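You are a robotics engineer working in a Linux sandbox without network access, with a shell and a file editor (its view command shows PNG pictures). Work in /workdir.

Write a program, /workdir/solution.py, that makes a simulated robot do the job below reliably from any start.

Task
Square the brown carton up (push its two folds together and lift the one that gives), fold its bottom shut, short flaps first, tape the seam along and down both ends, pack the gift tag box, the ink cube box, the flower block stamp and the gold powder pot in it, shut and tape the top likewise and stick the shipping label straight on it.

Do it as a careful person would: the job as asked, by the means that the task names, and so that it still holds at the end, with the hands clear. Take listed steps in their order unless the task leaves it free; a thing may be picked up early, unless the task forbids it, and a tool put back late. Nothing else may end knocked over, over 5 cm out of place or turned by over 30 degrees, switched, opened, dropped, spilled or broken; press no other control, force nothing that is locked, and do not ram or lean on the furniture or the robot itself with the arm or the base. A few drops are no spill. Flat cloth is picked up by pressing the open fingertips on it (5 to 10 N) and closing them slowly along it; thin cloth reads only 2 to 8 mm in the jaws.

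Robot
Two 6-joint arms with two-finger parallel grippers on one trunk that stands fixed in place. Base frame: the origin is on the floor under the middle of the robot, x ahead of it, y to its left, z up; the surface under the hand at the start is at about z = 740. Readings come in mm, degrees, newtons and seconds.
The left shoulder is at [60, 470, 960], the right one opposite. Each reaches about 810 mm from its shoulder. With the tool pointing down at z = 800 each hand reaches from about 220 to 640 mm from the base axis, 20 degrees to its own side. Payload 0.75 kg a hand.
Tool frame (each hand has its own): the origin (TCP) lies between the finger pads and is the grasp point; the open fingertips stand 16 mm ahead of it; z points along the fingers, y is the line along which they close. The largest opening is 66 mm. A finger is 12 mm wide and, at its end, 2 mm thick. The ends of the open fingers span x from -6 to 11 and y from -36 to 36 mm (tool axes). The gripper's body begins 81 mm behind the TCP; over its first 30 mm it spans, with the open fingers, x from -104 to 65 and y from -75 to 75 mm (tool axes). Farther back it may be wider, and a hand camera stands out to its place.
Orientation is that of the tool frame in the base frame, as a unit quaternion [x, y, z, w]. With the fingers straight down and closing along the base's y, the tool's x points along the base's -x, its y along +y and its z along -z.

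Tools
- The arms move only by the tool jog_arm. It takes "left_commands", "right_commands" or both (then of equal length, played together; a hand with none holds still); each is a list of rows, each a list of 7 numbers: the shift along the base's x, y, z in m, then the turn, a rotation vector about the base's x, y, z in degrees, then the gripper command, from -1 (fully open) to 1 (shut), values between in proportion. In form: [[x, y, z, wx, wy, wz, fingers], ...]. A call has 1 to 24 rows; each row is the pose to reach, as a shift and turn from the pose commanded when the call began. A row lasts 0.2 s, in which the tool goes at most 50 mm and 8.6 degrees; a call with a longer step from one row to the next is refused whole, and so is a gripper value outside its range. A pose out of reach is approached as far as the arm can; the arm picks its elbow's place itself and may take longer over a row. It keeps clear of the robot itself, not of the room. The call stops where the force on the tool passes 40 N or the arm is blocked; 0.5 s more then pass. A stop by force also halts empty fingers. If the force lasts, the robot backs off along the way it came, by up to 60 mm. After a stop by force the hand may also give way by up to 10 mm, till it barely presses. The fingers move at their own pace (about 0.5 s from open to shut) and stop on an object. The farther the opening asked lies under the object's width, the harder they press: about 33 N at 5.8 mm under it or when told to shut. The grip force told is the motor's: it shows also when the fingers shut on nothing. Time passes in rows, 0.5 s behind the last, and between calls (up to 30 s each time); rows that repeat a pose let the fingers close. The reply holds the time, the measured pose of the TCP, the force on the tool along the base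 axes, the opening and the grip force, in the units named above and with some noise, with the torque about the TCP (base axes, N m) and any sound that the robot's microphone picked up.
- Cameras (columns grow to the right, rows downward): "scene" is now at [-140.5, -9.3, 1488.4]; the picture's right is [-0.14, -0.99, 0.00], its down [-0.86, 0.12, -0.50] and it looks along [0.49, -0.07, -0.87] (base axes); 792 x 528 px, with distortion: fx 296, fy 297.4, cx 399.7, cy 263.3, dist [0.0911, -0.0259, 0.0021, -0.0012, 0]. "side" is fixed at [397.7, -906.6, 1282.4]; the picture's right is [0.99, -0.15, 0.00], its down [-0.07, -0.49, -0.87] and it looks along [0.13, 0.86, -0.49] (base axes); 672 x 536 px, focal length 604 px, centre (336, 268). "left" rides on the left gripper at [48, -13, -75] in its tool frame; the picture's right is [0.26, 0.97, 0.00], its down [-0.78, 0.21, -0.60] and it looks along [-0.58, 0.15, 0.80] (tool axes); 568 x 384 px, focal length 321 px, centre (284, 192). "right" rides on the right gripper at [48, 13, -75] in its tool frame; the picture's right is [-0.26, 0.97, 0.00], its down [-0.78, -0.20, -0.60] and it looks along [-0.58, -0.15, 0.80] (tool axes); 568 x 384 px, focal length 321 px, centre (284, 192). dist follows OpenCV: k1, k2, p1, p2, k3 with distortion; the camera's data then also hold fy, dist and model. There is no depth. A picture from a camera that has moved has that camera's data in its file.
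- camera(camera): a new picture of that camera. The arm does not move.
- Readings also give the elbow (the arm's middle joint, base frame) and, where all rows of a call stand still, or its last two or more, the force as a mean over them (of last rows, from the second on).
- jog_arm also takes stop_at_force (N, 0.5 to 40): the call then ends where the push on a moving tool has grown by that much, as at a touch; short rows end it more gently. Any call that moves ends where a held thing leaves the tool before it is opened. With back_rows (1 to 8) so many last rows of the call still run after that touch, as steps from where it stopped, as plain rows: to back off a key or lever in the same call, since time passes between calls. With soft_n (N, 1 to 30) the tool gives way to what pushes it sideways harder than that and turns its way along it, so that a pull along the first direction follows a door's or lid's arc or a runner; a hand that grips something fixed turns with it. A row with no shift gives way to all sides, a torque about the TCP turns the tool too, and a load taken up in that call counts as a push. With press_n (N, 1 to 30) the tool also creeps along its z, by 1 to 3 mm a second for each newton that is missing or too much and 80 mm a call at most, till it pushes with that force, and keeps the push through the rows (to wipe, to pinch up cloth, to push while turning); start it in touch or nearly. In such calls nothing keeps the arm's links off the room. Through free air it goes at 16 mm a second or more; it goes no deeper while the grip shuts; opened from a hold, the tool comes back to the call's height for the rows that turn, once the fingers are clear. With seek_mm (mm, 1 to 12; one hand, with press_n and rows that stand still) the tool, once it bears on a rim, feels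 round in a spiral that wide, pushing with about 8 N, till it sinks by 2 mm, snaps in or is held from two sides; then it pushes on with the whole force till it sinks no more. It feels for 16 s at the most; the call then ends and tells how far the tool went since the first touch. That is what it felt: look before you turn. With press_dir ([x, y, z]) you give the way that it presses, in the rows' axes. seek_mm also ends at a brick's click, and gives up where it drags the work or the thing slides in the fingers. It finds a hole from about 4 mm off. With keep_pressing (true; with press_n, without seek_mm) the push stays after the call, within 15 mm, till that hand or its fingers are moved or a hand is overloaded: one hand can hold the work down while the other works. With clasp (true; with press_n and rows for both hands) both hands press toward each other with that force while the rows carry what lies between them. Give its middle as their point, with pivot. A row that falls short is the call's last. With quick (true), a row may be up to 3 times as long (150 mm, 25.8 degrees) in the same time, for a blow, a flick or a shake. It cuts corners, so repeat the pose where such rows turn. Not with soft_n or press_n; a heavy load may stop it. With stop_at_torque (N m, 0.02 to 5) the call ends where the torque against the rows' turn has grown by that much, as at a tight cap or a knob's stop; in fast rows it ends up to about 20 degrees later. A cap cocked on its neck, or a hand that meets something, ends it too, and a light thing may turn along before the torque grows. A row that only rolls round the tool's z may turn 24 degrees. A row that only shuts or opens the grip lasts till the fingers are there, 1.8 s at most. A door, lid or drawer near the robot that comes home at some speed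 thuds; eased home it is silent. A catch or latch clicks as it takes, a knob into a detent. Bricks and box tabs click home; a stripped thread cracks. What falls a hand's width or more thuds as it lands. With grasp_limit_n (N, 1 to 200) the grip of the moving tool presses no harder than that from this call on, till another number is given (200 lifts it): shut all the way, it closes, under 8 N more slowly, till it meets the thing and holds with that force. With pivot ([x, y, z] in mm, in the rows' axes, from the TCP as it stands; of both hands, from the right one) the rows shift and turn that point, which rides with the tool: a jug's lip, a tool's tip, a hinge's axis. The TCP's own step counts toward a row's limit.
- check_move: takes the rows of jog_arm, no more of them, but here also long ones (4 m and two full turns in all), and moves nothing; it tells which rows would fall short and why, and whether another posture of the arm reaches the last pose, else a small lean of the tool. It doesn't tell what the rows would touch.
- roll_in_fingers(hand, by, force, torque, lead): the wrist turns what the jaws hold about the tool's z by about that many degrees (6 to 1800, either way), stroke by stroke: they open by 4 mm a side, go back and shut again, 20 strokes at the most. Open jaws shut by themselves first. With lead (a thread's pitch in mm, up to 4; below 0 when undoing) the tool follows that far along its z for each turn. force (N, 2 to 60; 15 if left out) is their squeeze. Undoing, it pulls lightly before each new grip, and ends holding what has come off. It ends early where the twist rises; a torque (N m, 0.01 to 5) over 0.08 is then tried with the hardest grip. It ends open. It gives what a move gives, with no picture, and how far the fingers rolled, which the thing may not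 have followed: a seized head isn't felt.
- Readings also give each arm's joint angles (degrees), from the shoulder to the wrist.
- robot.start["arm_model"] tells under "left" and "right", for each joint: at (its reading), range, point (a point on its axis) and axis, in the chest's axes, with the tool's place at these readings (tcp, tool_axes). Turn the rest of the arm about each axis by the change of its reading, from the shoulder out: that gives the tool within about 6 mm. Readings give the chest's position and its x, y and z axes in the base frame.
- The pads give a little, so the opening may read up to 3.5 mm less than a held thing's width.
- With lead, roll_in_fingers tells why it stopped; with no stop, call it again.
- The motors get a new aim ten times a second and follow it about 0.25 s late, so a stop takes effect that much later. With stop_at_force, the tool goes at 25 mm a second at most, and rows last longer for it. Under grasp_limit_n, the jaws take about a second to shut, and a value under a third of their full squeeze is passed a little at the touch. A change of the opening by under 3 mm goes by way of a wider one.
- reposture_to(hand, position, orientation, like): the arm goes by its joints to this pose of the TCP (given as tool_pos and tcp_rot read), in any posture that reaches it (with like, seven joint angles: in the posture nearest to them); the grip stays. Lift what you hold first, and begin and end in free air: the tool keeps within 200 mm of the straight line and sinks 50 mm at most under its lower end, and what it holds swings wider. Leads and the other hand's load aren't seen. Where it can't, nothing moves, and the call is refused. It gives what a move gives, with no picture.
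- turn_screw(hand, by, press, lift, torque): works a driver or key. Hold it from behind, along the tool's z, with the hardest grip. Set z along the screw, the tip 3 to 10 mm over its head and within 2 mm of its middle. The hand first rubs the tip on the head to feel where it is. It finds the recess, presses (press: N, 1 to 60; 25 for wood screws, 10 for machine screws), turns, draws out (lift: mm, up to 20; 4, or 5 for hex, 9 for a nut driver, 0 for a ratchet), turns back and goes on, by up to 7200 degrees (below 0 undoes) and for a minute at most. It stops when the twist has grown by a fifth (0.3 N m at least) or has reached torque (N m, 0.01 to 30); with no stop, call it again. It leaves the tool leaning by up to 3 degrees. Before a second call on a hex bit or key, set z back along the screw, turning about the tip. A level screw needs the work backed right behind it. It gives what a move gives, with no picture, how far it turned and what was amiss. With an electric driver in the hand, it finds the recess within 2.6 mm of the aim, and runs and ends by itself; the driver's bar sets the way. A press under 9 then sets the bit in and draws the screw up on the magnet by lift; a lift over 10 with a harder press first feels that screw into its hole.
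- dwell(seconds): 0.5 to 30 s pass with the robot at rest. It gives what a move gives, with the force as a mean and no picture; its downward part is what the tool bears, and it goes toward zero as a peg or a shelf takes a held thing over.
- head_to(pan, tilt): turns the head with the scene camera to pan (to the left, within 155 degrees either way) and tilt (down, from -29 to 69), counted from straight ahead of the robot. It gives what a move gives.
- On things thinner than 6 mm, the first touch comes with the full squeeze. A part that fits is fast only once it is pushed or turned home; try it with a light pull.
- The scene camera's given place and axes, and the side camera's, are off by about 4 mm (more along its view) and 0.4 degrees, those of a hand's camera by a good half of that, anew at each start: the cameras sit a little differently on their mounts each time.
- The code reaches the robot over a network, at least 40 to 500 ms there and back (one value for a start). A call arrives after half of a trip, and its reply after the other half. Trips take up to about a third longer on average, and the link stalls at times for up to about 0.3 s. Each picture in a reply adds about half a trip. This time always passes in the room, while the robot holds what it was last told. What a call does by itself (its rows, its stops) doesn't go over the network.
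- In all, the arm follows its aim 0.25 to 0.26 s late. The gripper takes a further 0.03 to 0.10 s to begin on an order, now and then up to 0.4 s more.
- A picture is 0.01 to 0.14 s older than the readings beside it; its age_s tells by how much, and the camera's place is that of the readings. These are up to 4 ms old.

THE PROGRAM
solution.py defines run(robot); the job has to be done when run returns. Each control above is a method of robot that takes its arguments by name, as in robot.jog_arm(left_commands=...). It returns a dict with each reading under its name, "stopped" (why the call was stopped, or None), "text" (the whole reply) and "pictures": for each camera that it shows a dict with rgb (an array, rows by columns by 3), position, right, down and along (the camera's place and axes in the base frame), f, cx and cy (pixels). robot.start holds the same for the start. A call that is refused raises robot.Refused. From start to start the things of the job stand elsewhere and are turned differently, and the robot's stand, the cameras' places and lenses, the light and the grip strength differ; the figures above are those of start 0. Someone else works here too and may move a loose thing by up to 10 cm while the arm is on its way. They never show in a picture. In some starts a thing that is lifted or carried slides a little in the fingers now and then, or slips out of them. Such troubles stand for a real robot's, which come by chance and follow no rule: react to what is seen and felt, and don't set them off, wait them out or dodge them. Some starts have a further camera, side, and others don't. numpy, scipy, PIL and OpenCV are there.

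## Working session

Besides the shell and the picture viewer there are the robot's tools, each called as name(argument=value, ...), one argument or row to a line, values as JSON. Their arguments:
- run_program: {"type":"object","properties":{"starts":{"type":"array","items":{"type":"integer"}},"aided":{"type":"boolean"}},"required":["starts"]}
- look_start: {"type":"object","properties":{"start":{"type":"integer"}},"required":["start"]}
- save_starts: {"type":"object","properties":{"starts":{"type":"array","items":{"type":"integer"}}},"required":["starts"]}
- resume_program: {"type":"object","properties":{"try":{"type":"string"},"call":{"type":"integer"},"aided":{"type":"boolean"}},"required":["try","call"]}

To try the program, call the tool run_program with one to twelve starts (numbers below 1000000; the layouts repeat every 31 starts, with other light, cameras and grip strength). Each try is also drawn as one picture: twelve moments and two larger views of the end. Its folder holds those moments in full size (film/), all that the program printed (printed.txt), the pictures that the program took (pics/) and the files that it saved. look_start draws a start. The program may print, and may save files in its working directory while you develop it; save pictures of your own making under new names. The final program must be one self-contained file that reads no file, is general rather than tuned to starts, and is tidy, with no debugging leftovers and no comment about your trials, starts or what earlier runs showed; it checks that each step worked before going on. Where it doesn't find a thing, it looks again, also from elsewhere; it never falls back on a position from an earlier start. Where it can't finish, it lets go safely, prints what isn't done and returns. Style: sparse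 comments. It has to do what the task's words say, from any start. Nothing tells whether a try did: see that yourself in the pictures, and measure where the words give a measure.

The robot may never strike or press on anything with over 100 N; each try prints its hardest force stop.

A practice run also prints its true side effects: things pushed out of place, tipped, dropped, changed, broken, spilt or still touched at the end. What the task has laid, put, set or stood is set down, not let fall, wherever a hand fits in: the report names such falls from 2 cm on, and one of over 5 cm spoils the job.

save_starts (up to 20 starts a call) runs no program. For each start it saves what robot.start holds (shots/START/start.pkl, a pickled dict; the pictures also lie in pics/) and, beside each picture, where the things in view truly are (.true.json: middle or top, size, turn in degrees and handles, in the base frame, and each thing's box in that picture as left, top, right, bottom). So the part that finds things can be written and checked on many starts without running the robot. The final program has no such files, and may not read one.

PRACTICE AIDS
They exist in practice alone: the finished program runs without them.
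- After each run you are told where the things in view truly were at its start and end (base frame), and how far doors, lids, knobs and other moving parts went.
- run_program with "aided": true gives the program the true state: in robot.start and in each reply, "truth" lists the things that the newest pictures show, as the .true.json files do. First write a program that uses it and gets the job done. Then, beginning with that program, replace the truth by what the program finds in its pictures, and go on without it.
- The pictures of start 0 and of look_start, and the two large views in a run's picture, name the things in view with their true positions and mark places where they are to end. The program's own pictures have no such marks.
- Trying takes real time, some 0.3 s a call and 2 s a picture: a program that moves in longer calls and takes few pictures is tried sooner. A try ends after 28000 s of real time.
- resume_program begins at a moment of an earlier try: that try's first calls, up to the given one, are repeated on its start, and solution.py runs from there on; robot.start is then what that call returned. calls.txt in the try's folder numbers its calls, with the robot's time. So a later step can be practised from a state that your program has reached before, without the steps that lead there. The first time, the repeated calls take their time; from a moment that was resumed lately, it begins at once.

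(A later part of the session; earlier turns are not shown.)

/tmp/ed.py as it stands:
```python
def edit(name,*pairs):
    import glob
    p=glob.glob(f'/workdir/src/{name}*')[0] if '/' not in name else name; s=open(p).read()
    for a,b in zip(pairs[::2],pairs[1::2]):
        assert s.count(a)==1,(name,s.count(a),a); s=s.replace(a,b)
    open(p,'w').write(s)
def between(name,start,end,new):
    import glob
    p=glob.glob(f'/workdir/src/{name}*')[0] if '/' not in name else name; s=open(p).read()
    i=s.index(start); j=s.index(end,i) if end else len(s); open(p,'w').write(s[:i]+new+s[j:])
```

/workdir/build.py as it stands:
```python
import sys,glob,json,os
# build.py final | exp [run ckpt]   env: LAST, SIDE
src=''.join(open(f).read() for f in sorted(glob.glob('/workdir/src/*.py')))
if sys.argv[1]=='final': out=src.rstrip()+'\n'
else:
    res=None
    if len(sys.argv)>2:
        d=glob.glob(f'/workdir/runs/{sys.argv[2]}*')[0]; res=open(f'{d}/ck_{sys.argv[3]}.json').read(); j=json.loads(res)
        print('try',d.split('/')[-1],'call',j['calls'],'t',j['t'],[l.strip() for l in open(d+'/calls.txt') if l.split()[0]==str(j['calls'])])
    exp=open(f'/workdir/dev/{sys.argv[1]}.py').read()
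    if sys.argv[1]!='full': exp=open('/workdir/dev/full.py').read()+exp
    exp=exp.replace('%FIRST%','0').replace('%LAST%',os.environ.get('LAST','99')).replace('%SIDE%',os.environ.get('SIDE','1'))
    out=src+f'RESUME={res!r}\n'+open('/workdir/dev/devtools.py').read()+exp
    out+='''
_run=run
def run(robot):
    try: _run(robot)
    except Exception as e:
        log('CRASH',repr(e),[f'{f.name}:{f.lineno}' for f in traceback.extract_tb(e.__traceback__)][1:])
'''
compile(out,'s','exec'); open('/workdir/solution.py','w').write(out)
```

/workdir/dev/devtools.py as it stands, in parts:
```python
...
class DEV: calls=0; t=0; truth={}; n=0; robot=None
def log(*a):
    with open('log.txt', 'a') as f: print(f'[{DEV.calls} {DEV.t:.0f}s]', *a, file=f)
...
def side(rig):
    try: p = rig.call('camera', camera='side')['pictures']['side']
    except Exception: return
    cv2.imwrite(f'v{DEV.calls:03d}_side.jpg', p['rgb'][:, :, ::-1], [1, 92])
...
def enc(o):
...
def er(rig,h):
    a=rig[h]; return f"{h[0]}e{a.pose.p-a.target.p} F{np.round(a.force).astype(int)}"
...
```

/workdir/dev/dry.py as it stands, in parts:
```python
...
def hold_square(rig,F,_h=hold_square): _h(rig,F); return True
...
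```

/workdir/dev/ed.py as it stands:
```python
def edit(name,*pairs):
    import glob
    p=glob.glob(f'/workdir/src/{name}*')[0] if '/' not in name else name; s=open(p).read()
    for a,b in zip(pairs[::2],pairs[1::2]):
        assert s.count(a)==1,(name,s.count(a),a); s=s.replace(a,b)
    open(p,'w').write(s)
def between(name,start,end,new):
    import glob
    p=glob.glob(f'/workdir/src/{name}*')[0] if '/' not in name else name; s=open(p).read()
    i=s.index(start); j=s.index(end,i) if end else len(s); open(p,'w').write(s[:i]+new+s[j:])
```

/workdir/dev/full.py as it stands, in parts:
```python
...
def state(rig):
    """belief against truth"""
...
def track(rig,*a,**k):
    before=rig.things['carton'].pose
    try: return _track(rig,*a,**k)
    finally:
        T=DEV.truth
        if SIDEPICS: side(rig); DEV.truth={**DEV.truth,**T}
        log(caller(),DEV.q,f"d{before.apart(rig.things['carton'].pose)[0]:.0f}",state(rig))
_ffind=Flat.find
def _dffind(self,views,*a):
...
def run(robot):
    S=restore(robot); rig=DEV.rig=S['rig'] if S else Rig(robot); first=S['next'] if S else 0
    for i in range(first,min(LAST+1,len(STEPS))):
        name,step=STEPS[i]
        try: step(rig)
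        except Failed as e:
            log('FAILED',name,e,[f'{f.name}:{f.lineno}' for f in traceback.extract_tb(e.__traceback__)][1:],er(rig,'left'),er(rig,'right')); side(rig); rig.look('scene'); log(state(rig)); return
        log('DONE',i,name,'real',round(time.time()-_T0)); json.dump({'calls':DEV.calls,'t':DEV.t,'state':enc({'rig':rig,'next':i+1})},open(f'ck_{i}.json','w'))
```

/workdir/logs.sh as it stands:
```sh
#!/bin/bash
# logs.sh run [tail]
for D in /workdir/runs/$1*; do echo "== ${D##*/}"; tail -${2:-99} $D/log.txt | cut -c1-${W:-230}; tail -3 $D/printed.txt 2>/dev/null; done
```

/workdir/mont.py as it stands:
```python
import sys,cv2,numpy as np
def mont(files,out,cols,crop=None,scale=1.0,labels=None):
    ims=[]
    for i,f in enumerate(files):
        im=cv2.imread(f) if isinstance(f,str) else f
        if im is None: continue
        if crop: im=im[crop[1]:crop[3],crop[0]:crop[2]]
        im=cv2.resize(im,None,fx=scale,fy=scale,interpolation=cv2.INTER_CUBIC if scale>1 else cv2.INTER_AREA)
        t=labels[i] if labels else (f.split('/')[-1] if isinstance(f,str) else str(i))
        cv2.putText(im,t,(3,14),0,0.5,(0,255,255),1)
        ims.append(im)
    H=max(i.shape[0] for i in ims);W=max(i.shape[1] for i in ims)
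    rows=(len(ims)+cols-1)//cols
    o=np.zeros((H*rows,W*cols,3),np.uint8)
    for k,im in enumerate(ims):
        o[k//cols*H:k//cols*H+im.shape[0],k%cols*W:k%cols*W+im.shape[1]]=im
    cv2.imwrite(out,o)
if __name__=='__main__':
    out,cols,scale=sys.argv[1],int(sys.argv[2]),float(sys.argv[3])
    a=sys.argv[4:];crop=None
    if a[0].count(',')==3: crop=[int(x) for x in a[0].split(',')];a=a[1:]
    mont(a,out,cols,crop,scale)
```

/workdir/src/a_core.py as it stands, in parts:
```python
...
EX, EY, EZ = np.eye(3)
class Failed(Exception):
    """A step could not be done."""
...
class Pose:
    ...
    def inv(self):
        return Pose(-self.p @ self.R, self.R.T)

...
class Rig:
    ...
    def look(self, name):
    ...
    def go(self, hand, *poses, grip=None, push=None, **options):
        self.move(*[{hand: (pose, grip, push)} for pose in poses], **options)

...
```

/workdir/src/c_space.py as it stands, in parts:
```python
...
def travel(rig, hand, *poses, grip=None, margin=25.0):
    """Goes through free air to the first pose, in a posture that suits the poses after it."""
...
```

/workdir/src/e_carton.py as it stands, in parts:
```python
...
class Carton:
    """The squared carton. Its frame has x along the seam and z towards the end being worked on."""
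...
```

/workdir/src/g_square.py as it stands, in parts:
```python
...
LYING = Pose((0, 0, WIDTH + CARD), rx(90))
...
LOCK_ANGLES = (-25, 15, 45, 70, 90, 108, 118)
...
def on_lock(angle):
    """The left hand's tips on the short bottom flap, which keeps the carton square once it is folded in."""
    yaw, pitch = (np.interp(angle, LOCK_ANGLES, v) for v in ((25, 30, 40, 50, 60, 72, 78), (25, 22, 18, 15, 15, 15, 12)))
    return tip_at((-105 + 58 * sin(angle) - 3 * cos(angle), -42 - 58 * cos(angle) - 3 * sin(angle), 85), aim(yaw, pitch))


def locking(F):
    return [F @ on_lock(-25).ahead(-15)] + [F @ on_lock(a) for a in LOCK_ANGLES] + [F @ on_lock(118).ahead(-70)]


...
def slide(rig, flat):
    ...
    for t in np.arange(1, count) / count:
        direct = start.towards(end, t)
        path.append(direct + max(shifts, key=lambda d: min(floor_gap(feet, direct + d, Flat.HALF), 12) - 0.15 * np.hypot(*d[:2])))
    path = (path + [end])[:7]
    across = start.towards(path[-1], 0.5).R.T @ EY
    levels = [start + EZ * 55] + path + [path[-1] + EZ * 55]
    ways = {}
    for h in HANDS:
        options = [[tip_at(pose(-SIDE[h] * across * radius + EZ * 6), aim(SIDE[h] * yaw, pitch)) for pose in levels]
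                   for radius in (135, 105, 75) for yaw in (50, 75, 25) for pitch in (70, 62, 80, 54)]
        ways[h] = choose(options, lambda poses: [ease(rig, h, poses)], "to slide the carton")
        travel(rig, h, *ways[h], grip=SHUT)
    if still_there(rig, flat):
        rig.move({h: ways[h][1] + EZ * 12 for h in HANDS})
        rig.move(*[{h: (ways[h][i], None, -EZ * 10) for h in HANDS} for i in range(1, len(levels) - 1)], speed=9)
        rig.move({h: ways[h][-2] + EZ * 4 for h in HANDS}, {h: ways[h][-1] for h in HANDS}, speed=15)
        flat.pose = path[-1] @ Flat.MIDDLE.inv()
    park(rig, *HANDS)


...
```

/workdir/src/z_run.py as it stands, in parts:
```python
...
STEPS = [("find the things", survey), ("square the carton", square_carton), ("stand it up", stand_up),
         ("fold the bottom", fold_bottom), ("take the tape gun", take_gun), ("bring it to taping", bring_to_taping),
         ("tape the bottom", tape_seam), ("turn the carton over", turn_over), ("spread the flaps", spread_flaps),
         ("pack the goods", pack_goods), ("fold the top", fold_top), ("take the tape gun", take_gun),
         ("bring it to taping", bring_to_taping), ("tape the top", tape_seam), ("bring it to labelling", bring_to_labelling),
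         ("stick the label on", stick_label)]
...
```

run_program(
  starts=[1,3,6,26,5,12],
  aided=true,
)

```text
start 1: the program ran to its end; ended at 249 s after 107 calls; force stops 0; side effects: none; picture: runs/060_start1/film.png
truly, at the start (base frame, mm): brown carton middle [486.0, 75.0, 742.0], turned -84.0 degrees; gift tag box middle [414.0, 386.0, 763.0], turned 177.0 degrees; brown carton inside top [446.0, 71.0, 818.0], turned -84.0 degrees; ink cube box middle [417.0, 456.0, 761.0], turned 177.0 degrees; flower block stamp middle [410.0, 312.0, 761.0], turned 177.0 degrees; gold powder pot middle [407.0, 240.0, 768.0], turned 177.0 degrees; shipping label middle [450.0, -440.0, 815.0], turned -112.0 degrees; brown carton back bottom flap middle [417.0, -82.0, 751.0], turned to 0.0 degrees (shut 90.0, open 0.0); brown carton right bottom flap middle [424.0, -112.0, 744.0], turned to -0.0 degrees (shut 90.0, open 0.0); brown carton front bottom flap middle [402.0, 67.0, 742.0], turned to 0.0 degrees (shut 90.0, open 0.0); brown carton left bottom flap middle [403.0, 97.0, 748.0], turned to 0.0 degrees (shut 90.0, open 0.0); brown carton back wall middle [500.0, -74.0, 751.0], turned to 178.0 degrees (shut 90.0, open 0.0); brown carton right wall middle [503.0, -104.0, 744.0], turned to 2.0 degrees (shut 90.0, open 0.0); brown carton left wall middle [483.0, 105.0, 748.0], turned to 2.0 degrees (shut 90.0, open 0.0); brown carton back top flap middle [584.0, -66.0, 751.0], turned to 0.0 degrees (shut 90.0, open 0.0); order board middle [412.0, 348.0, 744.0], turned 177.0 degrees
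truly, at the end (base frame, mm): brown carton middle [331.0, 129.0, 861.0], turned -90.0 degrees; gift tag box middle [427.0, 411.0, 763.0], turned 177.0 degrees; brown carton inside top [408.0, 130.0, 901.0], turned -90.0 degrees; ink cube box middle [430.0, 481.0, 761.0], turned 177.0 degrees; flower block stamp middle [423.0, 337.0, 761.0], turned 177.0 degrees; gold powder pot middle [420.0, 265.0, 768.0], turned 177.0 degrees; shipping label middle [450.0, -440.0, 815.0], turned -112.0 degrees; brown carton right bottom flap middle [399.0, -11.0, 941.0], turned to 1.5 degrees (shut 90.0, open 0.0); brown carton right wall middle [399.0, -12.0, 861.0], turned to 62.4 degrees (shut 90.0, open 0.0); brown carton front bottom flap middle [330.0, 129.0, 945.0], turned to -1.7 degrees (shut 90.0, open 0.0); brown carton back bottom flap middle [471.0, 61.0, 945.0], turned to -4.4 degrees (shut 90.0, open 0.0); brown carton right top flap middle [399.0, -12.0, 782.0], turned to -0.0 degrees (shut 90.0, open 0.0); brown carton back wall middle [468.0, 61.0, 861.0], turned to 117.6 degrees (shut 90.0, open 0.0); brown carton left bottom flap middle [397.0, 197.0, 941.0], turned to 8.4 degrees (shut 90.0, open 0.0); brown carton back top flap middle [468.0, 61.0, 778.0], turned to 0.3 degrees (shut 90.0, open 0.0); brown carton left wall middle [400.0, 202.0, 861.0], turned to 62.4 degrees (shut 90.0, open 0.0)
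truly, parts that move: brown carton back bottom flap turns from 90 (shut) to 0 (open) degrees: 0 at the start, -20.1 to 0.3 on the way, -4.4 at the end; brown carton right bottom flap turns from 90 (shut) to 0 (open) degrees: -0 at the start, -1.3 to 3.2 on the way, 1.5 at the end; brown carton front bottom flap turns from 90 (shut) to 0 (open) degrees: 0 at the start, -7.4 to 0.5 on the way, -1.7 at the end; brown carton left bottom flap turns from 90 (shut) to 0 (open) degrees: 0 at the start, 0 to 27.9 on the way, 8.4 at the end; brown carton back wall turns from 90 (shut) to 0 (open) degrees: 178 at the start, 45 to 178 on the way, 117.6 at the end; brown carton right wall turns from 90 (shut) to 0 (open) degrees: 2 at the start, 2 to 135 on the way, 62.4 at the end; brown carton left wall turns from 90 (shut) to 0 (open) degrees: 2 at the start, 2 to 135 on the way, 62.4 at the end; brown carton back top flap turns from 90 (shut) to 0 (open) degrees: 0 at the start, 0 to 0.3 on the way, 0.3 at the end

start 3: the program ran to its end; ended at 272 s after 119 calls; force stops 0; side effects: none; picture: runs/060_start3/film.png
truly, at the start (base frame, mm): gift tag box middle [372.0, 370.0, 763.0], turned -16.0 degrees; brown carton inside top [452.0, 124.0, 818.0], turned -179.0 degrees; ink cube box middle [353.0, 303.0, 761.0], turned -16.0 degrees; flower block stamp middle [391.0, 442.0, 761.0], turned -16.0 degrees; gold powder pot middle [411.0, 511.0, 768.0], turned -16.0 degrees; shipping label middle [362.0, -410.0, 815.0], turned -69.0 degrees; brown carton back top flap middle [305.0, -3.0, 751.0], turned to 0.0 degrees (shut 90.0, open 0.0); brown carton right top flap middle [275.0, 0.0, 744.0], turned to -0.0 degrees (shut 90.0, open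 0.0); brown carton back wall middle [303.0, 81.0, 751.0], turned to 178.0 degrees (shut 90.0, open 0.0); brown carton back bottom flap middle [301.0, 165.0, 751.0], turned to 0.0 degrees (shut 90.0, open 0.0); brown carton front top flap middle [455.0, 1.0, 742.0], turned to 0.0 degrees (shut 90.0, open 0.0); brown carton left top flap middle [485.0, 5.0, 748.0], turned to 0.0 degrees (shut 90.0, open 0.0); order board middle [382.0, 407.0, 744.0], turned -16.0 degrees; brown carton left wall middle [483.0, 85.0, 748.0], turned to 2.0 degrees (shut 90.0, open 0.0); brown carton front bottom flap middle [451.0, 168.0, 742.0], turned to 0.0 degrees (shut 90.0, open 0.0); teal tape gun middle [419.0, -223.0, 769.0], turned 5.0 degrees
truly, at the end (base frame, mm): brown carton middle [405.0, 166.0, 861.0], turned -90.0 degrees; gift tag box middle [377.0, 387.0, 763.0], turned -13.0 degrees; brown carton inside top [481.0, 166.0, 901.0], turned -90.0 degrees; ink cube box middle [361.0, 319.0, 761.0], turned -13.0 degrees; flower block stamp middle [393.0, 459.0, 761.0], turned -13.0 degrees; gold powder pot middle [410.0, 529.0, 768.0], turned -13.0 degrees; shipping label middle [362.0, -410.0, 815.0], turned -69.0 degrees; brown carton right bottom flap middle [461.0, 9.0, 941.0], turned to 1.5 degrees (shut 90.0, open 0.0); brown carton right wall middle [460.0, 9.0, 861.0], turned to 47.4 degrees (shut 90.0, open 0.0); brown carton front bottom flap middle [400.0, 166.0, 945.0], turned to -6.5 degrees (shut 90.0, open 0.0); brown carton back bottom flap middle [519.0, 64.0, 945.0], turned to -0.1 degrees (shut 90.0, open 0.0); brown carton back wall middle [519.0, 64.0, 861.0], turned to 132.6 degrees (shut 90.0, open 0.0); brown carton right top flap middle [460.0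, 9.0, 782.0], turned to -0.2 degrees (shut 90.0, open 0.0); brown carton left bottom flap middle [458.0, 216.0, 941.0], turned to 12.0 degrees (shut 90.0, open 0.0); brown carton back top flap middle [518.0, 64.0, 778.0], turned to 0.4 degrees (shut 90.0, open 0.0); brown carton left wall middle [463.0, 221.0, 861.0], turned to 47.4 degrees (shut 90.0, open 0.0)
truly, parts that move: brown carton back top flap turns from 90 (shut) to 0 (open) degrees: 0 at the start, 0 to 0.9 on the way, 0.4 at the end; brown carton right top flap turns from 90 (shut) to 0 (open) degrees: -0 at the start, -0.4 to -0 on the way, -0.2 at the end; brown carton back wall turns from 90 (shut) to 0 (open) degrees: 178 at the start, 81.8 to 178 on the way, 132.6 at the end; brown carton back bottom flap turns from 90 (shut) to 0 (open) degrees: 0 at the start, -11.1 to 0.4 on the way, -0.1 at the end; brown carton front top flap turns from 90 (shut) to 0 (open) degrees: 0 at the start, -0.7 to 0 on the way, -0.7 at the end; brown carton left top flap turns from 90 (shut) to 0 (open) degrees: 0 at the start, 0 to 2.1 on the way, 1.5 at the end; brown carton left wall turns from 90 (shut) to 0 (open) degrees: 2 at the start, 2 to 98.2 on the way, 47.4 at the end; brown carton front bottom flap turns from 90 (shut) to 0 (open) degrees: 0 at the start, -7.9 to 0.6 on the way, -6.5 at the end

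start 6: the program ran to its end; ended at 270 s after 119 calls; force stops 0; side effects: none; picture: runs/060_start6/film.png
truly, at the start (base frame, mm): brown carton middle [440.0, 225.0, 742.0], turned -90.0 degrees; gift tag box middle [366.0, 570.0, 763.0], turned -178.0 degrees; brown carton inside top [400.0, 225.0, 818.0], turned -90.0 degrees; ink cube box middle [364.0, 640.0, 761.0], turned -178.0 degrees; flower block stamp middle [369.0, 496.0, 761.0], turned -178.0 degrees; gold powder pot middle [372.0, 424.0, 768.0], turned -178.0 degrees; shipping label middle [464.0, -295.0, 815.0], turned -90.0 degrees; brown carton back bottom flap middle [356.0, 75.0, 751.0], turned to 0.0 degrees (shut 90.0, open 0.0); brown carton right bottom flap middle [360.0, 45.0, 744.0], turned to -0.0 degrees (shut 90.0, open 0.0); brown carton back wall middle [440.0, 75.0, 751.0], turned to 178.0 degrees (shut 90.0, open 0.0); brown carton front bottom flap middle [356.0, 225.0, 742.0], turned to 0.0 degrees (shut 90.0, open 0.0); brown carton left bottom flap middle [360.0, 255.0, 748.0], turned to 0.0 degrees (shut 90.0, open 0.0); order board middle [368.0, 532.0, 744.0], turned -178.0 degrees; brown carton back top flap middle [524.0, 75.0, 751.0], turned to 0.0 degrees (shut 90.0, open 0.0); brown carton right top flap middle [520.0, 45.0, 744.0], turned to -0.0 degrees (shut 90.0, open 0.0); teal tape gun middle [450.0, -140.0, 769.0], turned 0.0 degrees
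truly, at the end (base frame, mm): brown carton middle [417.0, 186.0, 861.0], turned -91.0 degrees; gift tag box middle [366.0, 570.0, 763.0], turned -178.0 degrees; brown carton inside top [493.0, 184.0, 901.0], turned -91.0 degrees; ink cube box middle [364.0, 640.0, 761.0], turned -178.0 degrees; flower block stamp middle [369.0, 496.0, 761.0], turned -178.0 degrees; gold powder pot middle [372.0, 424.0, 768.0], turned -178.0 degrees; shipping label middle [464.0, -295.0, 815.0], turned -90.0 degrees; brown carton right bottom flap middle [471.0, 30.0, 941.0], turned to 1.5 degrees (shut 90.0, open 0.0); brown carton right wall middle [470.0, 29.0, 861.0], turned to 48.8 degrees (shut 90.0, open 0.0); brown carton front bottom flap middle [412.0, 186.0, 945.0], turned to -7.5 degrees (shut 90.0, open 0.0); brown carton back bottom flap middle [531.0, 84.0, 945.0], turned to -0.1 degrees (shut 90.0, open 0.0); brown carton back wall middle [531.0, 84.0, 861.0], turned to 131.2 degrees (shut 90.0, open 0.0); brown carton right top flap middle [470.0, 29.0, 782.0], turned to 0.0 degrees (shut 90.0, open 0.0); brown carton left bottom flap middle [472.0, 235.0, 940.0], turned to 13.7 degrees (shut 90.0, open 0.0); brown carton back top flap middle [531.0, 84.0, 778.0], turned to 0.0 degrees (shut 90.0, open 0.0); brown carton left wall middle [478.0, 242.0, 861.0], turned to 48.8 degrees (shut 90.0, open 0.0)
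truly, parts that move: brown carton back bottom flap turns from 90 (shut) to 0 (open) degrees: 0 at the start, -6.5 to 1.8 on the way, -0.1 at the end; brown carton right bottom flap turns from 90 (shut) to 0 (open) degrees: -0 at the start, -1.1 to 1.5 on the way, 1.5 at the end; brown carton back wall turns from 90 (shut) to 0 (open) degrees: 178 at the start, 82.6 to 178 on the way, 131.2 at the end; brown carton front bottom flap turns from 90 (shut) to 0 (open) degrees: 0 at the start, -9.2 to 0.2 on the way, -7.5 at the end; brown carton left bottom flap turns from 90 (shut) to 0 (open) degrees: 0 at the start, 0 to 64.6 on the way, 13.7 at the end; brown carton back top flap turns from 90 (shut) to 0 (open) degrees: 0 at the start, 0 to 0 on the way, 0 at the end; brown carton right top flap turns from 90 (shut) to 0 (open) degrees: -0 at the start, -0 to -0 on the way, 0 at the end; brown carton left wall turns from 90 (shut) to 0 (open) degrees: 2 at the start, 2 to 97.4 on the way, 48.8 at the end

start 26: the program ran to its end; ended at 315 s after 135 calls; force stops 0; side effects: none; picture: runs/060_start26/film.png
truly, at the start (base frame, mm): gift tag box middle [361.0, 436.0, 763.0], turned -160.0 degrees; brown carton inside top [301.0, 10.0, 818.0], turned -16.0 degrees; ink cube box middle [337.0, 502.0, 761.0], turned -160.0 degrees; flower block stamp middle [387.0, 367.0, 761.0], turned -160.0 degrees; gold powder pot middle [412.0, 299.0, 768.0], turned -160.0 degrees; shipping label middle [404.0, -452.0, 815.0], turned -111.0 degrees; brown carton left bottom flap middle [261.0, -20.0, 748.0], turned to 0.0 degrees (shut 90.0, open 0.0); brown carton front bottom flap middle [289.0, -32.0, 742.0], turned to 0.0 degrees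 (shut 90.0, open 0.0); brown carton left wall middle [283.0, 57.0, 748.0], turned to 2.0 degrees (shut 90.0, open 0.0); brown carton back bottom flap middle [433.0, -73.0, 751.0], turned to 0.0 degrees (shut 90.0, open 0.0); brown carton left top flap middle [305.0, 133.0, 748.0], turned to 0.0 degrees (shut 90.0, open 0.0); brown carton back wall middle [456.0, 7.0, 751.0], turned to 178.0 degrees (shut 90.0, open 0.0); brown carton front top flap middle [335.0, 129.0, 742.0], turned to 0.0 degrees (shut 90.0, open 0.0); brown carton right bottom flap middle [463.0, -78.0, 744.0], turned to -0.0 degrees (shut 90.0, open 0.0); order board middle [375.0, 401.0, 744.0], turned -160.0 degrees; brown carton back top flap middle [479.0, 88.0, 751.0], turned to 0.0 degrees (shut 90.0, open 0.0)
truly, at the end (base frame, mm): brown carton middle [399.0, 150.0, 861.0], turned -93.0 degrees; gift tag box middle [361.0, 439.0, 763.0], turned -160.0 degrees; brown carton inside top [476.0, 146.0, 901.0], turned -93.0 degrees; ink cube box middle [336.0, 505.0, 761.0], turned -160.0 degrees; flower block stamp middle [387.0, 370.0, 761.0], turned -160.0 degrees; gold powder pot middle [412.0, 302.0, 768.0], turned -160.0 degrees; shipping label middle [404.0, -452.0, 815.0], turned -111.0 degrees; brown carton right bottom flap middle [460.0, 6.0, 941.0], turned to 1.4 degrees (shut 90.0, open 0.0); brown carton right wall middle [460.0, 5.0, 861.0], turned to 61.8 degrees (shut 90.0, open 0.0); brown carton front bottom flap middle [398.0, 150.0, 945.0], turned to -1.5 degrees (shut 90.0, open 0.0); brown carton back bottom flap middle [533.0, 73.0, 945.0], turned to -1.2 degrees (shut 90.0, open 0.0); brown carton right top flap middle [459.0, 5.0, 782.0], turned to 0.0 degrees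 (shut 90.0, open 0.0); brown carton back wall middle [532.0, 73.0, 861.0], turned to 118.2 degrees (shut 90.0, open 0.0); brown carton left bottom flap middle [469.0, 213.0, 941.0], turned to 7.6 degrees (shut 90.0, open 0.0); brown carton back top flap middle [532.0, 73.0, 778.0], turned to 0.1 degrees (shut 90.0, open 0.0); brown carton left wall middle [472.0, 218.0, 861.0], turned to 61.8 degrees (shut 90.0, open 0.0)
truly, parts that move: brown carton left bottom flap turns from 90 (shut) to 0 (open) degrees: 0 at the start, 0 to 23.6 on the way, 7.6 at the end; brown carton front bottom flap turns from 90 (shut) to 0 (open) degrees: 0 at the start, -3.3 to 0.7 on the way, -1.5 at the end; brown carton left wall turns from 90 (shut) to 0 (open) degrees: 2 at the start, 2 to 135 on the way, 61.8 at the end; brown carton back bottom flap turns from 90 (shut) to 0 (open) degrees: 0 at the start, -16.5 to 0.7 on the way, -1.2 at the end; brown carton left top flap turns from 90 (shut) to 0 (open) degrees: 0 at the start, 0 to 0.5 on the way, 0.1 at the end; brown carton back wall turns from 90 (shut) to 0 (open) degrees: 178 at the start, 45 to 178 on the way, 118.2 at the end; brown carton front top flap turns from 90 (shut) to 0 (open) degrees: 0 at the start, -0.4 to 0.2 on the way, -0.4 at the end; brown carton right bottom flap turns from 90 (shut) to 0 (open) degrees: -0 at the start, -1.3 to 2.8 on the way, 1.4 at the end

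start 5: the program ran to its end; ended at 96 s after 44 calls; force stops 1, the hardest at 40 N; side effects: wc carton back is still touched; wc carton left is still touched; picture: runs/060_start5/film.png
truly, at the start (base frame, mm): brown carton middle [414.0, 180.0, 742.0], turned -122.0 degrees; gift tag box middle [367.0, 461.0, 763.0], turned 15.0 degrees; brown carton inside top [381.0, 201.0, 818.0], turned -122.0 degrees; ink cube box middle [385.0, 393.0, 761.0], turned 15.0 degrees; flower block stamp middle [348.0, 532.0, 761.0], turned 15.0 degrees; gold powder pot middle [329.0, 602.0, 768.0], turned 15.0 degrees; shipping label middle [374.0, -347.0, 815.0], turned -95.0 degrees; brown carton back wall middle [334.0, 53.0, 751.0], turned to 178.0 degrees (shut 90.0, open 0.0); brown carton right wall middle [318.0, 28.0, 744.0], turned to 2.0 degrees (shut 90.0, open 0.0); brown carton back bottom flap middle [263.0, 98.0, 751.0], turned to 0.0 degrees (shut 90.0, open 0.0); brown carton right bottom flap middle [251.0, 71.0, 744.0], turned to -0.0 degrees (shut 90.0, open 0.0); brown carton right top flap middle [386.0, -15.0, 744.0], turned to -0.0 degrees (shut 90.0, open 0.0); brown carton back top flap middle [405.0, 9.0, 751.0], turned to 0.0 degrees (shut 90.0, open 0.0); order board middle [357.0, 498.0, 744.0], turned 15.0 degrees; brown carton front bottom flap middle [344.0, 225.0, 742.0], turned to 0.0 degrees (shut 90.0, open 0.0); brown carton left wall middle [431.0, 206.0, 748.0], turned to 2.0 degrees (shut 90.0, open 0.0)
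truly, at the end (base frame, mm): brown carton middle [416.0, 180.0, 742.0], turned -123.0 degrees; gift tag box middle [367.0, 461.0, 763.0], turned 15.0 degrees; brown carton inside top [383.0, 202.0, 818.0], turned -123.0 degrees; ink cube box middle [385.0, 393.0, 761.0], turned 15.0 degrees; flower block stamp middle [348.0, 532.0, 761.0], turned 15.0 degrees; gold powder pot middle [329.0, 602.0, 768.0], turned 15.0 degrees; shipping label middle [374.0, -347.0, 815.0], turned -95.0 degrees; brown carton left wall middle [433.0, 206.0, 748.0], turned to 2.0 degrees (shut 90.0, open 0.0); brown carton left bottom flap middle [366.0, 249.0, 748.0], turned to 0.0 degrees (shut 90.0, open 0.0); brown carton right wall middle [318.0, 29.0, 744.0], turned to 2.0 degrees (shut 90.0, open 0.0); brown carton right top flap middle [386.0, -14.0, 744.0], turned to 0.1 degrees (shut 90.0, open 0.0); brown carton back wall middle [335.0, 54.0, 751.0], turned to 178.0 degrees (shut 90.0, open 0.0); brown carton front bottom flap middle [346.0, 226.0, 742.0], turned to 0.1 degrees (shut 90.0, open 0.0); brown carton back top flap middle [405.0, 9.0, 751.0], turned to 0.0 degrees (shut 90.0, open 0.0); brown carton left top flap middle [500.0, 162.0, 748.0], turned to 0.0 degrees (shut 90.0, open 0.0); brown carton right bottom flap middle [251.0, 72.0, 744.0], turned to 0.0 degrees (shut 90.0, open 0.0)
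truly, parts that move: brown carton back wall turns from 90 (shut) to 0 (open) degrees: 178 at the start, 178 to 178 on the way, 178 at the end; brown carton right wall turns from 90 (shut) to 0 (open) degrees: 2 at the start, 2 to 2 on the way, 2 at the end; brown carton back bottom flap turns from 90 (shut) to 0 (open) degrees: 0 at the start, 0 to 0 on the way, 0 at the end; brown carton right bottom flap turns from 90 (shut) to 0 (open) degrees: -0 at the start, -0 to -0 on the way, 0 at the end; brown carton right top flap turns from 90 (shut) to 0 (open) degrees: -0 at the start, -0 to 0.1 on the way, 0.1 at the end; brown carton back top flap turns from 90 (shut) to 0 (open) degrees: 0 at the start, 0 to 0 on the way, 0 at the end; brown carton front bottom flap turns from 90 (shut) to 0 (open) degrees: 0 at the start, 0 to 0.1 on the way, 0.1 at the end; brown carton left wall turns from 90 (shut) to 0 (open) degrees: 2 at the start, 2 to 2 on the way, 2 at the end

start 12: the program ran to its end; ended at 79 s after 46 calls; force stops 1, the hardest at 43 N; side effects: wc carton back is still touched; wc carton left is still touched; picture: runs/060_start12/film.png
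truly, at the start (base frame, mm): brown carton middle [353.0, 133.0, 742.0], turned -103.0 degrees; gift tag box middle [504.0, 379.0, 763.0], turned -106.0 degrees; brown carton inside top [314.0, 142.0, 818.0], turned -103.0 degrees; ink cube box middle [437.0, 398.0, 761.0], turned -106.0 degrees; flower block stamp middle [575.0, 358.0, 761.0], turned -106.0 degrees; gold powder pot middle [644.0, 339.0, 768.0], turned -106.0 degrees; shipping label middle [361.0, -404.0, 815.0], turned -87.0 degrees; brown carton back wall middle [318.0, -13.0, 751.0], turned to 178.0 degrees (shut 90.0, open 0.0); brown carton back bottom flap middle [236.0, 7.0, 751.0], turned to 0.0 degrees (shut 90.0, open 0.0); brown carton right wall middle [311.0, -42.0, 744.0], turned to 2.0 degrees (shut 90.0, open 0.0); brown carton right bottom flap middle [233.0, -23.0, 744.0], turned to -0.0 degrees (shut 90.0, open 0.0); brown carton back top flap middle [399.0, -32.0, 751.0], turned to 0.0 degrees (shut 90.0, open 0.0); brown carton right top flap middle [389.0, -61.0, 744.0], turned to -0.0 degrees (shut 90.0, open 0.0); brown carton front bottom flap middle [271.0, 153.0, 742.0], turned to 0.0 degrees (shut 90.0, open 0.0); brown carton left wall middle [360.0, 162.0, 748.0], turned to 2.0 degrees (shut 90.0, open 0.0); brown carton left bottom flap middle [282.0, 181.0, 748.0], turned to 0.0 degrees (shut 90.0, open 0.0)
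truly, at the end (base frame, mm): gift tag box middle [504.0, 379.0, 763.0], turned -106.0 degrees; brown carton inside top [317.0, 143.0, 818.0], turned -104.0 degrees; ink cube box middle [437.0, 398.0, 761.0], turned -106.0 degrees; flower block stamp middle [575.0, 358.0, 761.0], turned -106.0 degrees; gold powder pot middle [644.0, 339.0, 768.0], turned -106.0 degrees; shipping label middle [361.0, -404.0, 815.0], turned -87.0 degrees; brown carton left wall middle [363.0, 162.0, 748.0], turned to 2.0 degrees (shut 90.0, open 0.0); brown carton right wall middle [312.0, -42.0, 744.0], turned to 2.0 degrees (shut 90.0, open 0.0); brown carton back wall middle [320.0, -12.0, 751.0], turned to 178.0 degrees (shut 90.0, open 0.0); brown carton left bottom flap middle [285.0, 182.0, 748.0], turned to 0.0 degrees (shut 90.0, open 0.0); brown carton right top flap middle [390.0, -61.0, 744.0], turned to 0.1 degrees (shut 90.0, open 0.0); brown carton back top flap middle [401.0, -32.0, 751.0], turned to 0.0 degrees (shut 90.0, open 0.0); brown carton front bottom flap middle [274.0, 153.0, 742.0], turned to 0.1 degrees (shut 90.0, open 0.0); brown carton right bottom flap middle [235.0, -22.0, 744.0], turned to 0.0 degrees (shut 90.0, open 0.0); brown carton left top flap middle [441.0, 143.0, 748.0], turned to 0.0 degrees (shut 90.0, open 0.0); brown carton back bottom flap middle [238.0, 8.0, 751.0], turned to 0.0 degrees (shut 90.0, open 0.0)
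truly, parts that move: brown carton back wall turns from 90 (shut) to 0 (open) degrees: 178 at the start, 178 to 178 on the way, 178 at the end; brown carton back bottom flap turns from 90 (shut) to 0 (open) degrees: 0 at the start, 0 to 0 on the way, 0 at the end; brown carton right wall turns from 90 (shut) to 0 (open) degrees: 2 at the start, 2 to 2 on the way, 2 at the end; brown carton right bottom flap turns from 90 (shut) to 0 (open) degrees: -0 at the start, -0 to -0 on the way, 0 at the end; brown carton back top flap turns from 90 (shut) to 0 (open) degrees: 0 at the start, 0 to 0 on the way, 0 at the end; brown carton right top flap turns from 90 (shut) to 0 (open) degrees: -0 at the start, -0 to 0.1 on the way, 0.1 at the end; brown carton front bottom flap turns from 90 (shut) to 0 (open) degrees: 0 at the start, 0 to 0.1 on the way, 0.1 at the end; brown carton left wall turns from 90 (shut) to 0 (open) degrees: 2 at the start, 2 to 2 on the way, 2 at the end
```

```bash
cd /workdir; W=200 ./logs.sh 060 | grep -v "genexpr\|still_there"; python3 mont.py v/a.png 4 0.7 130,130,600,480 $(ls runs/060_start1/v*_side.jpg | sed -n 4,7p) $(ls runs/060_start3/v*_side.jpg | tail -6 | head -4)
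```

```text
== 060_start1
[34 56s] DONE 0 find the things real 80
[73 162s] lock:1614 q0.52 n220 d16 box [504.  89.] y-85 [0, 0, 0, 0] err [4.3 8.1 0.3] [ 2.  0. -0.] true [0, -1, 0, 0] th94
[84 182s] lock:1624 q0.46 n321 d93 box [548.   8.] y-86 [75, 0, -3, -3] err [ 9.9 -5.4  0.7] [-2. -0. -0.] true [11, 1, 0, -6] th85
[84 182s] DONE 1 square the carton real 315
[88 201s] stand_up:1658 q0.57 n186 d0 box [548.   8.] y-86 [75, 0, -3, -3] err [10.  -5.4  0.3] [-2. -0. -0.] true [11, 1, 0, -6] th85
[95 215s] stand_up:1665 q0.50 n224 d13 box [385.  52.] y-90 [72, -6, -6, -3] err [ 8.1  9.4 -3.3] [0. 2. 2.] true [11, 1, 0, -2] th84
[95 215s] DONE 2 stand it up real 359
[105 237s] fold_long_flaps:1733 q0.34 n485 d0 box [385.  52.] y-90 [72, 100, -6, -3] err [-15.7 -39.8   0.1] [1. 1. 9.] true [8, 1, -1, -4] th62
[105 237s] FAILED fold the bottom the carton is not as it should be ['fold_bottom:1774', 'fold_long_flaps:1733', 'track:2309', 'track:1458', 'require:25'] le[-0.7 -1.2  1.5] F[-9 10 -5] re[-0.1 -2.2 -
[107 237s] box [385.  52.] y-90 [72, 100, -6, -3] err [-15.7 -39.8   0.1] [1. 1. 9.] true [8, 1, -1, -4] th62
== 060_start12
[36 59s] DONE 0 find the things real 85
[44 78s]   text: stops so far: 1, the hardest at 43 N
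[44 78s]   text: stopped in row 4 (right hand): the force on the tool passed its limit at 43 N (the readings are from after the stop); the commanded pose is now the measured one
[44 78s] FAILED square the carton a move was stopped: stopped in row 4 (right hand): the force on the tool passed its limit at 43 N (the readings are from after the stop); the commanded pose is now th
[46 78s] flat [357.6 131.1] y-103 a2 true None [2.0, 2.0]
== 060_start26
[34 60s] DONE 0 find the things real 85
[101 229s] lock:1614 q0.53 n216 d16 box [508. 108.] y-90 [0, 0, 0, 0] err [0.4 6.3 0.3] [2. 0. 1.] true [0, 0, 0, 0] th94
[112 249s] lock:1624 q0.54 n299 d92 box [520.  17.] y-93 [96, 3, -3, 0] err [ 3.2 -3.9  0.5] [-2.  0.  0.] true [8, 1, 0, -3] th87
[112 249s] DONE 1 square the carton real 439
[116 268s] stand_up:1658 q0.64 n194 d0 box [520.  17.] y-93 [96, 3, -3, 0] err [ 3.2 -3.8  0.1] [-1.  0.  0.] true [8, 1, 0, -3] th87
[123 282s] stand_up:1665 q0.62 n212 d10 box [442.  70.] y-90 [102, -3, 0, -6] err [-0.4  7.9 -2.6] [1. 0. 2.] true [8, 1, 0, 0] th85
[123 282s] DONE 2 stand it up real 479
[133 304s] fold_long_flaps:1733 q0.33 n459 d0 box [442.  70.] y-90 [102, 100, 0, -6] err [-25.1 -38.7   0.1] [ 1.  1. 12.] true [7, 1, -1, -1] th62
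[133 304s] FAILED fold the bottom the carton is not as it should be ['fold_bottom:1774', 'fold_long_flaps:1733', 'track:2309', 'track:1458', 'require:25'] le[ 0.4 -1.4 -1.5] F[ 2 -2  2] re[ 0.3 -1.  -
[135 304s] box [442.  70.] y-90 [102, 100, 0, -6] err [-25.1 -38.7   0.1] [ 1.  1. 12.] true [7, 1, -1, -1] th62
== 060_start3
[34 56s] DONE 0 find the things real 84
[34 56s] choose to square the carton 0.6
[86 190s] lock:1614 q0.58 n211 d14 box [510. 129.] y-121 [0, 0, 0, 0] err [ 9.7  4.9 -0.1] [ 1. -0.  1.] true [0, 0, 0, 0] th92
[97 210s] lock:1624 q0.45 n304 d62 box [522.  67.] y-137 [81, 3, -9, 0] err [ 3.4 -3.6 -0.7] [-2.  1.  1.] true [40, 0, -2, -1] th84
[97 210s] DONE 1 square the carton real 375
[101 229s] stand_up:1658 q0.57 n222 d1 box [522.  66.] y-138 [81, 3, -9, 0] err [ 3.4 -4.5 -1. ] [-2.  1.  0.] true [40, 0, -2, -1] th84
[107 240s] stand_up:1665 q0.53 n229 d23 box [448.  81.] y-91 [81, -6, -9, 0] err [11.4 14.9 -2.5] [1. 2. 3.] true [31, 0, -3, 0] th80
[107 240s] DONE 2 stand it up real 415
[117 261s] fold_long_flaps:1733 q0.28 n464 d0 box [448.  81.] y-91 [81, 100, -9, 0] err [-14.3 -30.1   0.2] [ 2.  1. 14.] true [12, 1, -6, 0] th47
[117 261s] FAILED fold the bottom the carton is not as it should be ['fold_bottom:1774', 'fold_long_flaps:1733', 'track:2309', 'track:1458', 'require:25'] le[ 0.5 -1.  -0.7] F[-12  12  -5] re[-0.7 -2.
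[119 261s] box [448.  81.] y-91 [81, 100, -9, 0] err [-14.3 -30.1   0.2] [ 2.  1. 14.] true [12, 1, -6, 0] th47
== 060_start5
[34 70s] DONE 0 find the things real 95
[34 70s] choose to square the carton 0.7
[42 94s]   text: stops so far: 1, the hardest at 40 N
[42 94s]   text: stopped in row 4 (right hand): the force on the tool passed its limit at 40 N (the readings are from after the stop); the commanded pose is now the measured one
[42 94s] FAILED square the carton a move was stopped: stopped in row 4 (right hand): the force on the tool passed its limit at 40 N (the readings are from after the stop); the commanded pose is now th
[44 94s] flat [416.8 180.3] y-122 a2 true ([416.0, 180.0, 742.0], -123.0) [2.0, 2.0]
== 060_start6
[34 53s] DONE 0 find the things real 77
[85 188s] lock:1614 q0.53 n214 d13 box [524. 201.] y-106 [0, 0, 0, 0] err [-6.3  2.6 -0.2] [1. 0. 1.] true [0, 0, 0, 0] th93
[97 208s] lock:1624 q0.45 n320 d62 box [559. 150.] y-120 [87, 6, -6, 0] err [-7.  -6.2 -0.6] [-2.  0. -0.] true [45, 0, -2, -1] th85
[97 208s] DONE 1 square the carton real 366
[101 228s] stand_up:1658 q0.51 n237 d0 box [559. 150.] y-120 [87, 6, -6, 0] err [-7.  -6.2 -0.6] [-2.  0. -0.] true [45, 0, -2, -1] th85
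[107 239s] stand_up:1665 q0.55 n218 d19 box [446.  98.] y-89 [84, -3, -6, -3] err [-5.2 11.8 -2.8] [0. 2. 4.] true [38, 0, -3, -1] th82
[107 239s] DONE 2 stand it up real 403
[117 260s] fold_long_flaps:1733 q0.25 n487 d0 box [446.  98.] y-89 [84, 100, -6, -3] err [-29.  -32.9   0.2] [ 2.  1. 16.] true [13, 1, -7, 0] th49
[117 260s] FAILED fold the bottom the carton is not as it should be ['fold_bottom:1774', 'fold_long_flaps:1733', 'track:2309', 'track:1458', 'require:25'] le[ 0.6 -1.7 -0.4] F[-6  6 -3] re[-0.5 -1.5 -
[119 260s] box [446.  98.] y-89 [84, 100, -6, -3] err [-29.  -32.9   0.2] [ 2.  1. 16.] true [13, 1, -7, 0] th49
```

View /workdir/v/a.png

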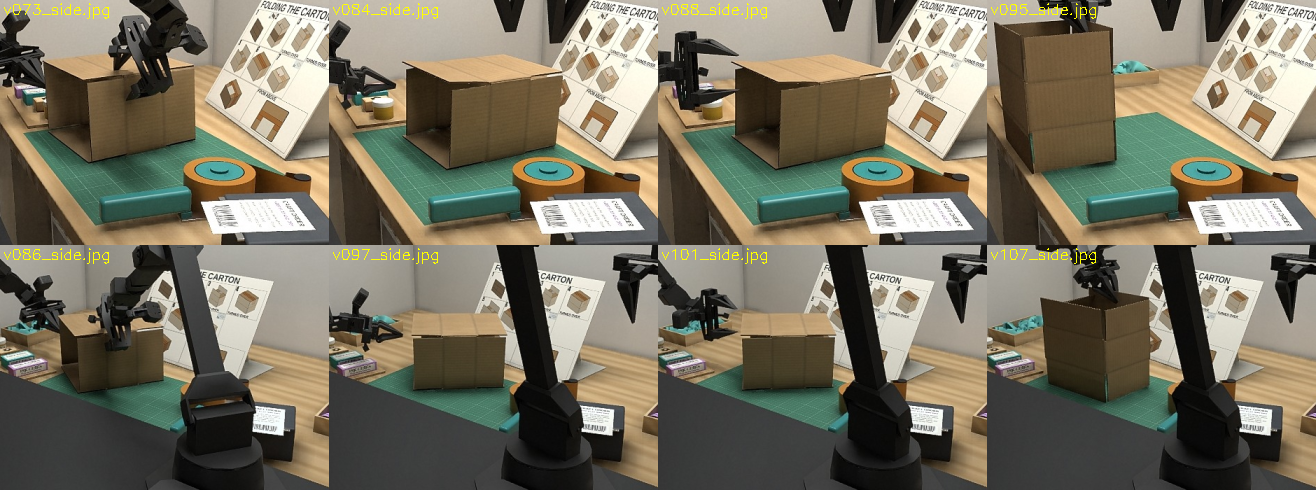

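```bash
cd /workdir/dev; python3 - <<'E'
from ed import *
edit('g_','across * radius + EZ * 6)','across * radius + EZ * 9)','(ways[h][i], None, -EZ * 10)','(ways[h][i], None, -EZ * 6)')
edit('/workdir/dev/full.py','''state(rig))
_ffind''','''state(rig)); mark(rig)
def mark(rig):
    json.dump({'calls':DEV.calls,'t':DEV.t,'state':enc({'rig':rig,'next':DEV.step})},open(f'ck_t{DEV.calls}.json','w'))
def peek(rig,*a):
    side(rig); T=DEV.truth; rig.look('scene'); DEV.truth={**T,**DEV.truth}; log(*a,state(rig),er(rig,'left'),er(rig,'right'))
DEV.step=0
_ffind''','        name,step=STEPS[i]\n','        name,step=STEPS[i]; DEV.step=i\n')
E
cat > x1.py <<'E'
def lock(rig,F):
    box = rig.things["carton"] = Carton(F @ LYING)
    travel(rig, "left", *locking(F), margin=15)
    F = track(rig).pose @ LYING.inv()
    hold_square(rig, F); peek(rig,'held')
    for a in LOCK_ANGLES:
        rig.go("left", F @ on_lock(a), speed=10); peek(rig,a)
    raise Failed('end')
E
cd ..; LAST=1 python3 build.py x1 060_start1 0; ls runs/060_start1/film | head -20; sed -n 70,86p runs/060_start1/calls.txt | tr '\n' ';'
```

```text
try 060_start1 call 34 t 55.8 ['34 56.0 s camera']
00_0s.png
01_16s.png
02_43s.png
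03_56s.png
04_76s.png
05_97s.png
06_113s.png
07_150s.png
08_171s.png
09_194s.png
10_228s.png
11_249s.png
70 159.0 s jog_arm;71 161.6 s jog_arm;72 161.8 s camera;73 162.5 s camera;74 164.4 s jog_arm;75 169.2 s jog_arm;76 171.1 s jog_arm;77 173.8 s jog_arm;78 175.8 s jog_arm;79 177.3 s jog_arm;80 182.2 s jog_arm;81 182.4 s camera;82 183.9 s camera;83 184.3 s camera;84 193.6 s camera;85 200.4 s jog_arm;86 201.4 s jog_arm;
```

resume_program(
  try="060_start1",
  call=34,
  aided=true,
)

```text
start 1: the program ran to its end; ended at 179 s after 65 calls; force stops 0; side effects: wc carton right is still touched; wc carton left bottom is still touched; picture: runs/061_start1/film.png
truly, at the start (base frame, mm): brown carton middle [486.0, 75.0, 742.0], turned -84.0 degrees; gift tag box middle [414.0, 386.0, 763.0], turned 177.0 degrees; brown carton inside top [446.0, 71.0, 818.0], turned -84.0 degrees; ink cube box middle [417.0, 456.0, 761.0], turned 177.0 degrees; flower block stamp middle [410.0, 312.0, 761.0], turned 177.0 degrees; gold powder pot middle [407.0, 240.0, 768.0], turned 177.0 degrees; shipping label middle [450.0, -440.0, 815.0], turned -112.0 degrees; brown carton back bottom flap middle [417.0, -82.0, 751.0], turned to 0.0 degrees (shut 90.0, open 0.0); brown carton right bottom flap middle [424.0, -112.0, 744.0], turned to -0.0 degrees (shut 90.0, open 0.0); brown carton front bottom flap middle [402.0, 67.0, 742.0], turned to 0.0 degrees (shut 90.0, open 0.0); brown carton left bottom flap middle [403.0, 97.0, 748.0], turned to 0.0 degrees (shut 90.0, open 0.0); brown carton back wall middle [500.0, -74.0, 751.0], turned to 178.0 degrees (shut 90.0, open 0.0); brown carton right wall middle [503.0, -104.0, 744.0], turned to 2.0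 degrees (shut 90.0, open 0.0); brown carton left wall middle [483.0, 105.0, 748.0], turned to 2.0 degrees (shut 90.0, open 0.0); brown carton back top flap middle [584.0, -66.0, 751.0], turned to 0.0 degrees (shut 90.0, open 0.0); order board middle [412.0, 348.0, 744.0], turned 177.0 degrees
truly, at the end (base frame, mm): brown carton middle [536.0, 12.0, 758.0], turned -88.0 degrees; gift tag box middle [414.0, 386.0, 763.0], turned 177.0 degrees; brown carton inside top [497.0, -1.0, 834.0], turned -88.0 degrees; ink cube box middle [417.0, 456.0, 761.0], turned 177.0 degrees; flower block stamp middle [410.0, 312.0, 761.0], turned 177.0 degrees; gold powder pot middle [407.0, 240.0, 768.0], turned 177.0 degrees; shipping label middle [450.0, -440.0, 815.0], turned -112.0 degrees; brown carton left bottom flap middle [457.0, 144.0, 846.0], turned to 29.4 degrees (shut 90.0, open 0.0); brown carton left wall middle [532.0, 161.0, 835.0], turned to 135.0 degrees (shut 90.0, open 0.0); brown carton right wall middle [538.0, -49.0, 805.0], turned to 135.0 degrees (shut 90.0, open 0.0); brown carton right bottom flap middle [458.0, -52.0, 805.0], turned to -1.0 degrees (shut 90.0, open 0.0); brown carton back bottom flap middle [452.0, 96.0, 896.0], turned to -21.4 degrees (shut 90.0, open 0.0); brown carton back wall middle [533.0, 100.0, 882.0], turned to 45.0 degrees (shut 90.0, open 0.0); brown carton front bottom flap middle [452.0, 10.0, 758.0], turned to 0.1 degrees (shut 90.0, open 0.0); brown carton right top flap middle [617.0, -47.0, 805.0], turned to -0.0 degrees (shut 90.0, open 0.0); brown carton front top flap middle [620.0, 14.0, 758.0], turned to 0.5 degrees (shut 90.0, open 0.0)
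truly, parts that move: brown carton back bottom flap turns from 90 (shut) to 0 (open) degrees: 0 at the start, -21.4 to 0.3 on the way, -21.4 at the end; brown carton right bottom flap turns from 90 (shut) to 0 (open) degrees: -0 at the start, -1.3 to 3.1 on the way, -1 at the end; brown carton front bottom flap turns from 90 (shut) to 0 (open) degrees: 0 at the start, -0.1 to 0.2 on the way, 0.1 at the end; brown carton left bottom flap turns from 90 (shut) to 0 (open) degrees: 0 at the start, 0 to 29.4 on the way, 29.4 at the end; brown carton back wall turns from 90 (shut) to 0 (open) degrees: 178 at the start, 45 to 178 on the way, 45 at the end; brown carton right wall turns from 90 (shut) to 0 (open) degrees: 2 at the start, 2 to 135 on the way, 135 at the end; brown carton left wall turns from 90 (shut) to 0 (open) degrees: 2 at the start, 2 to 135 on the way, 135 at the end; brown carton back top flap turns from 90 (shut) to 0 (open) degrees: 0 at the start, 0 to 0 on the way, 0 at the end
```

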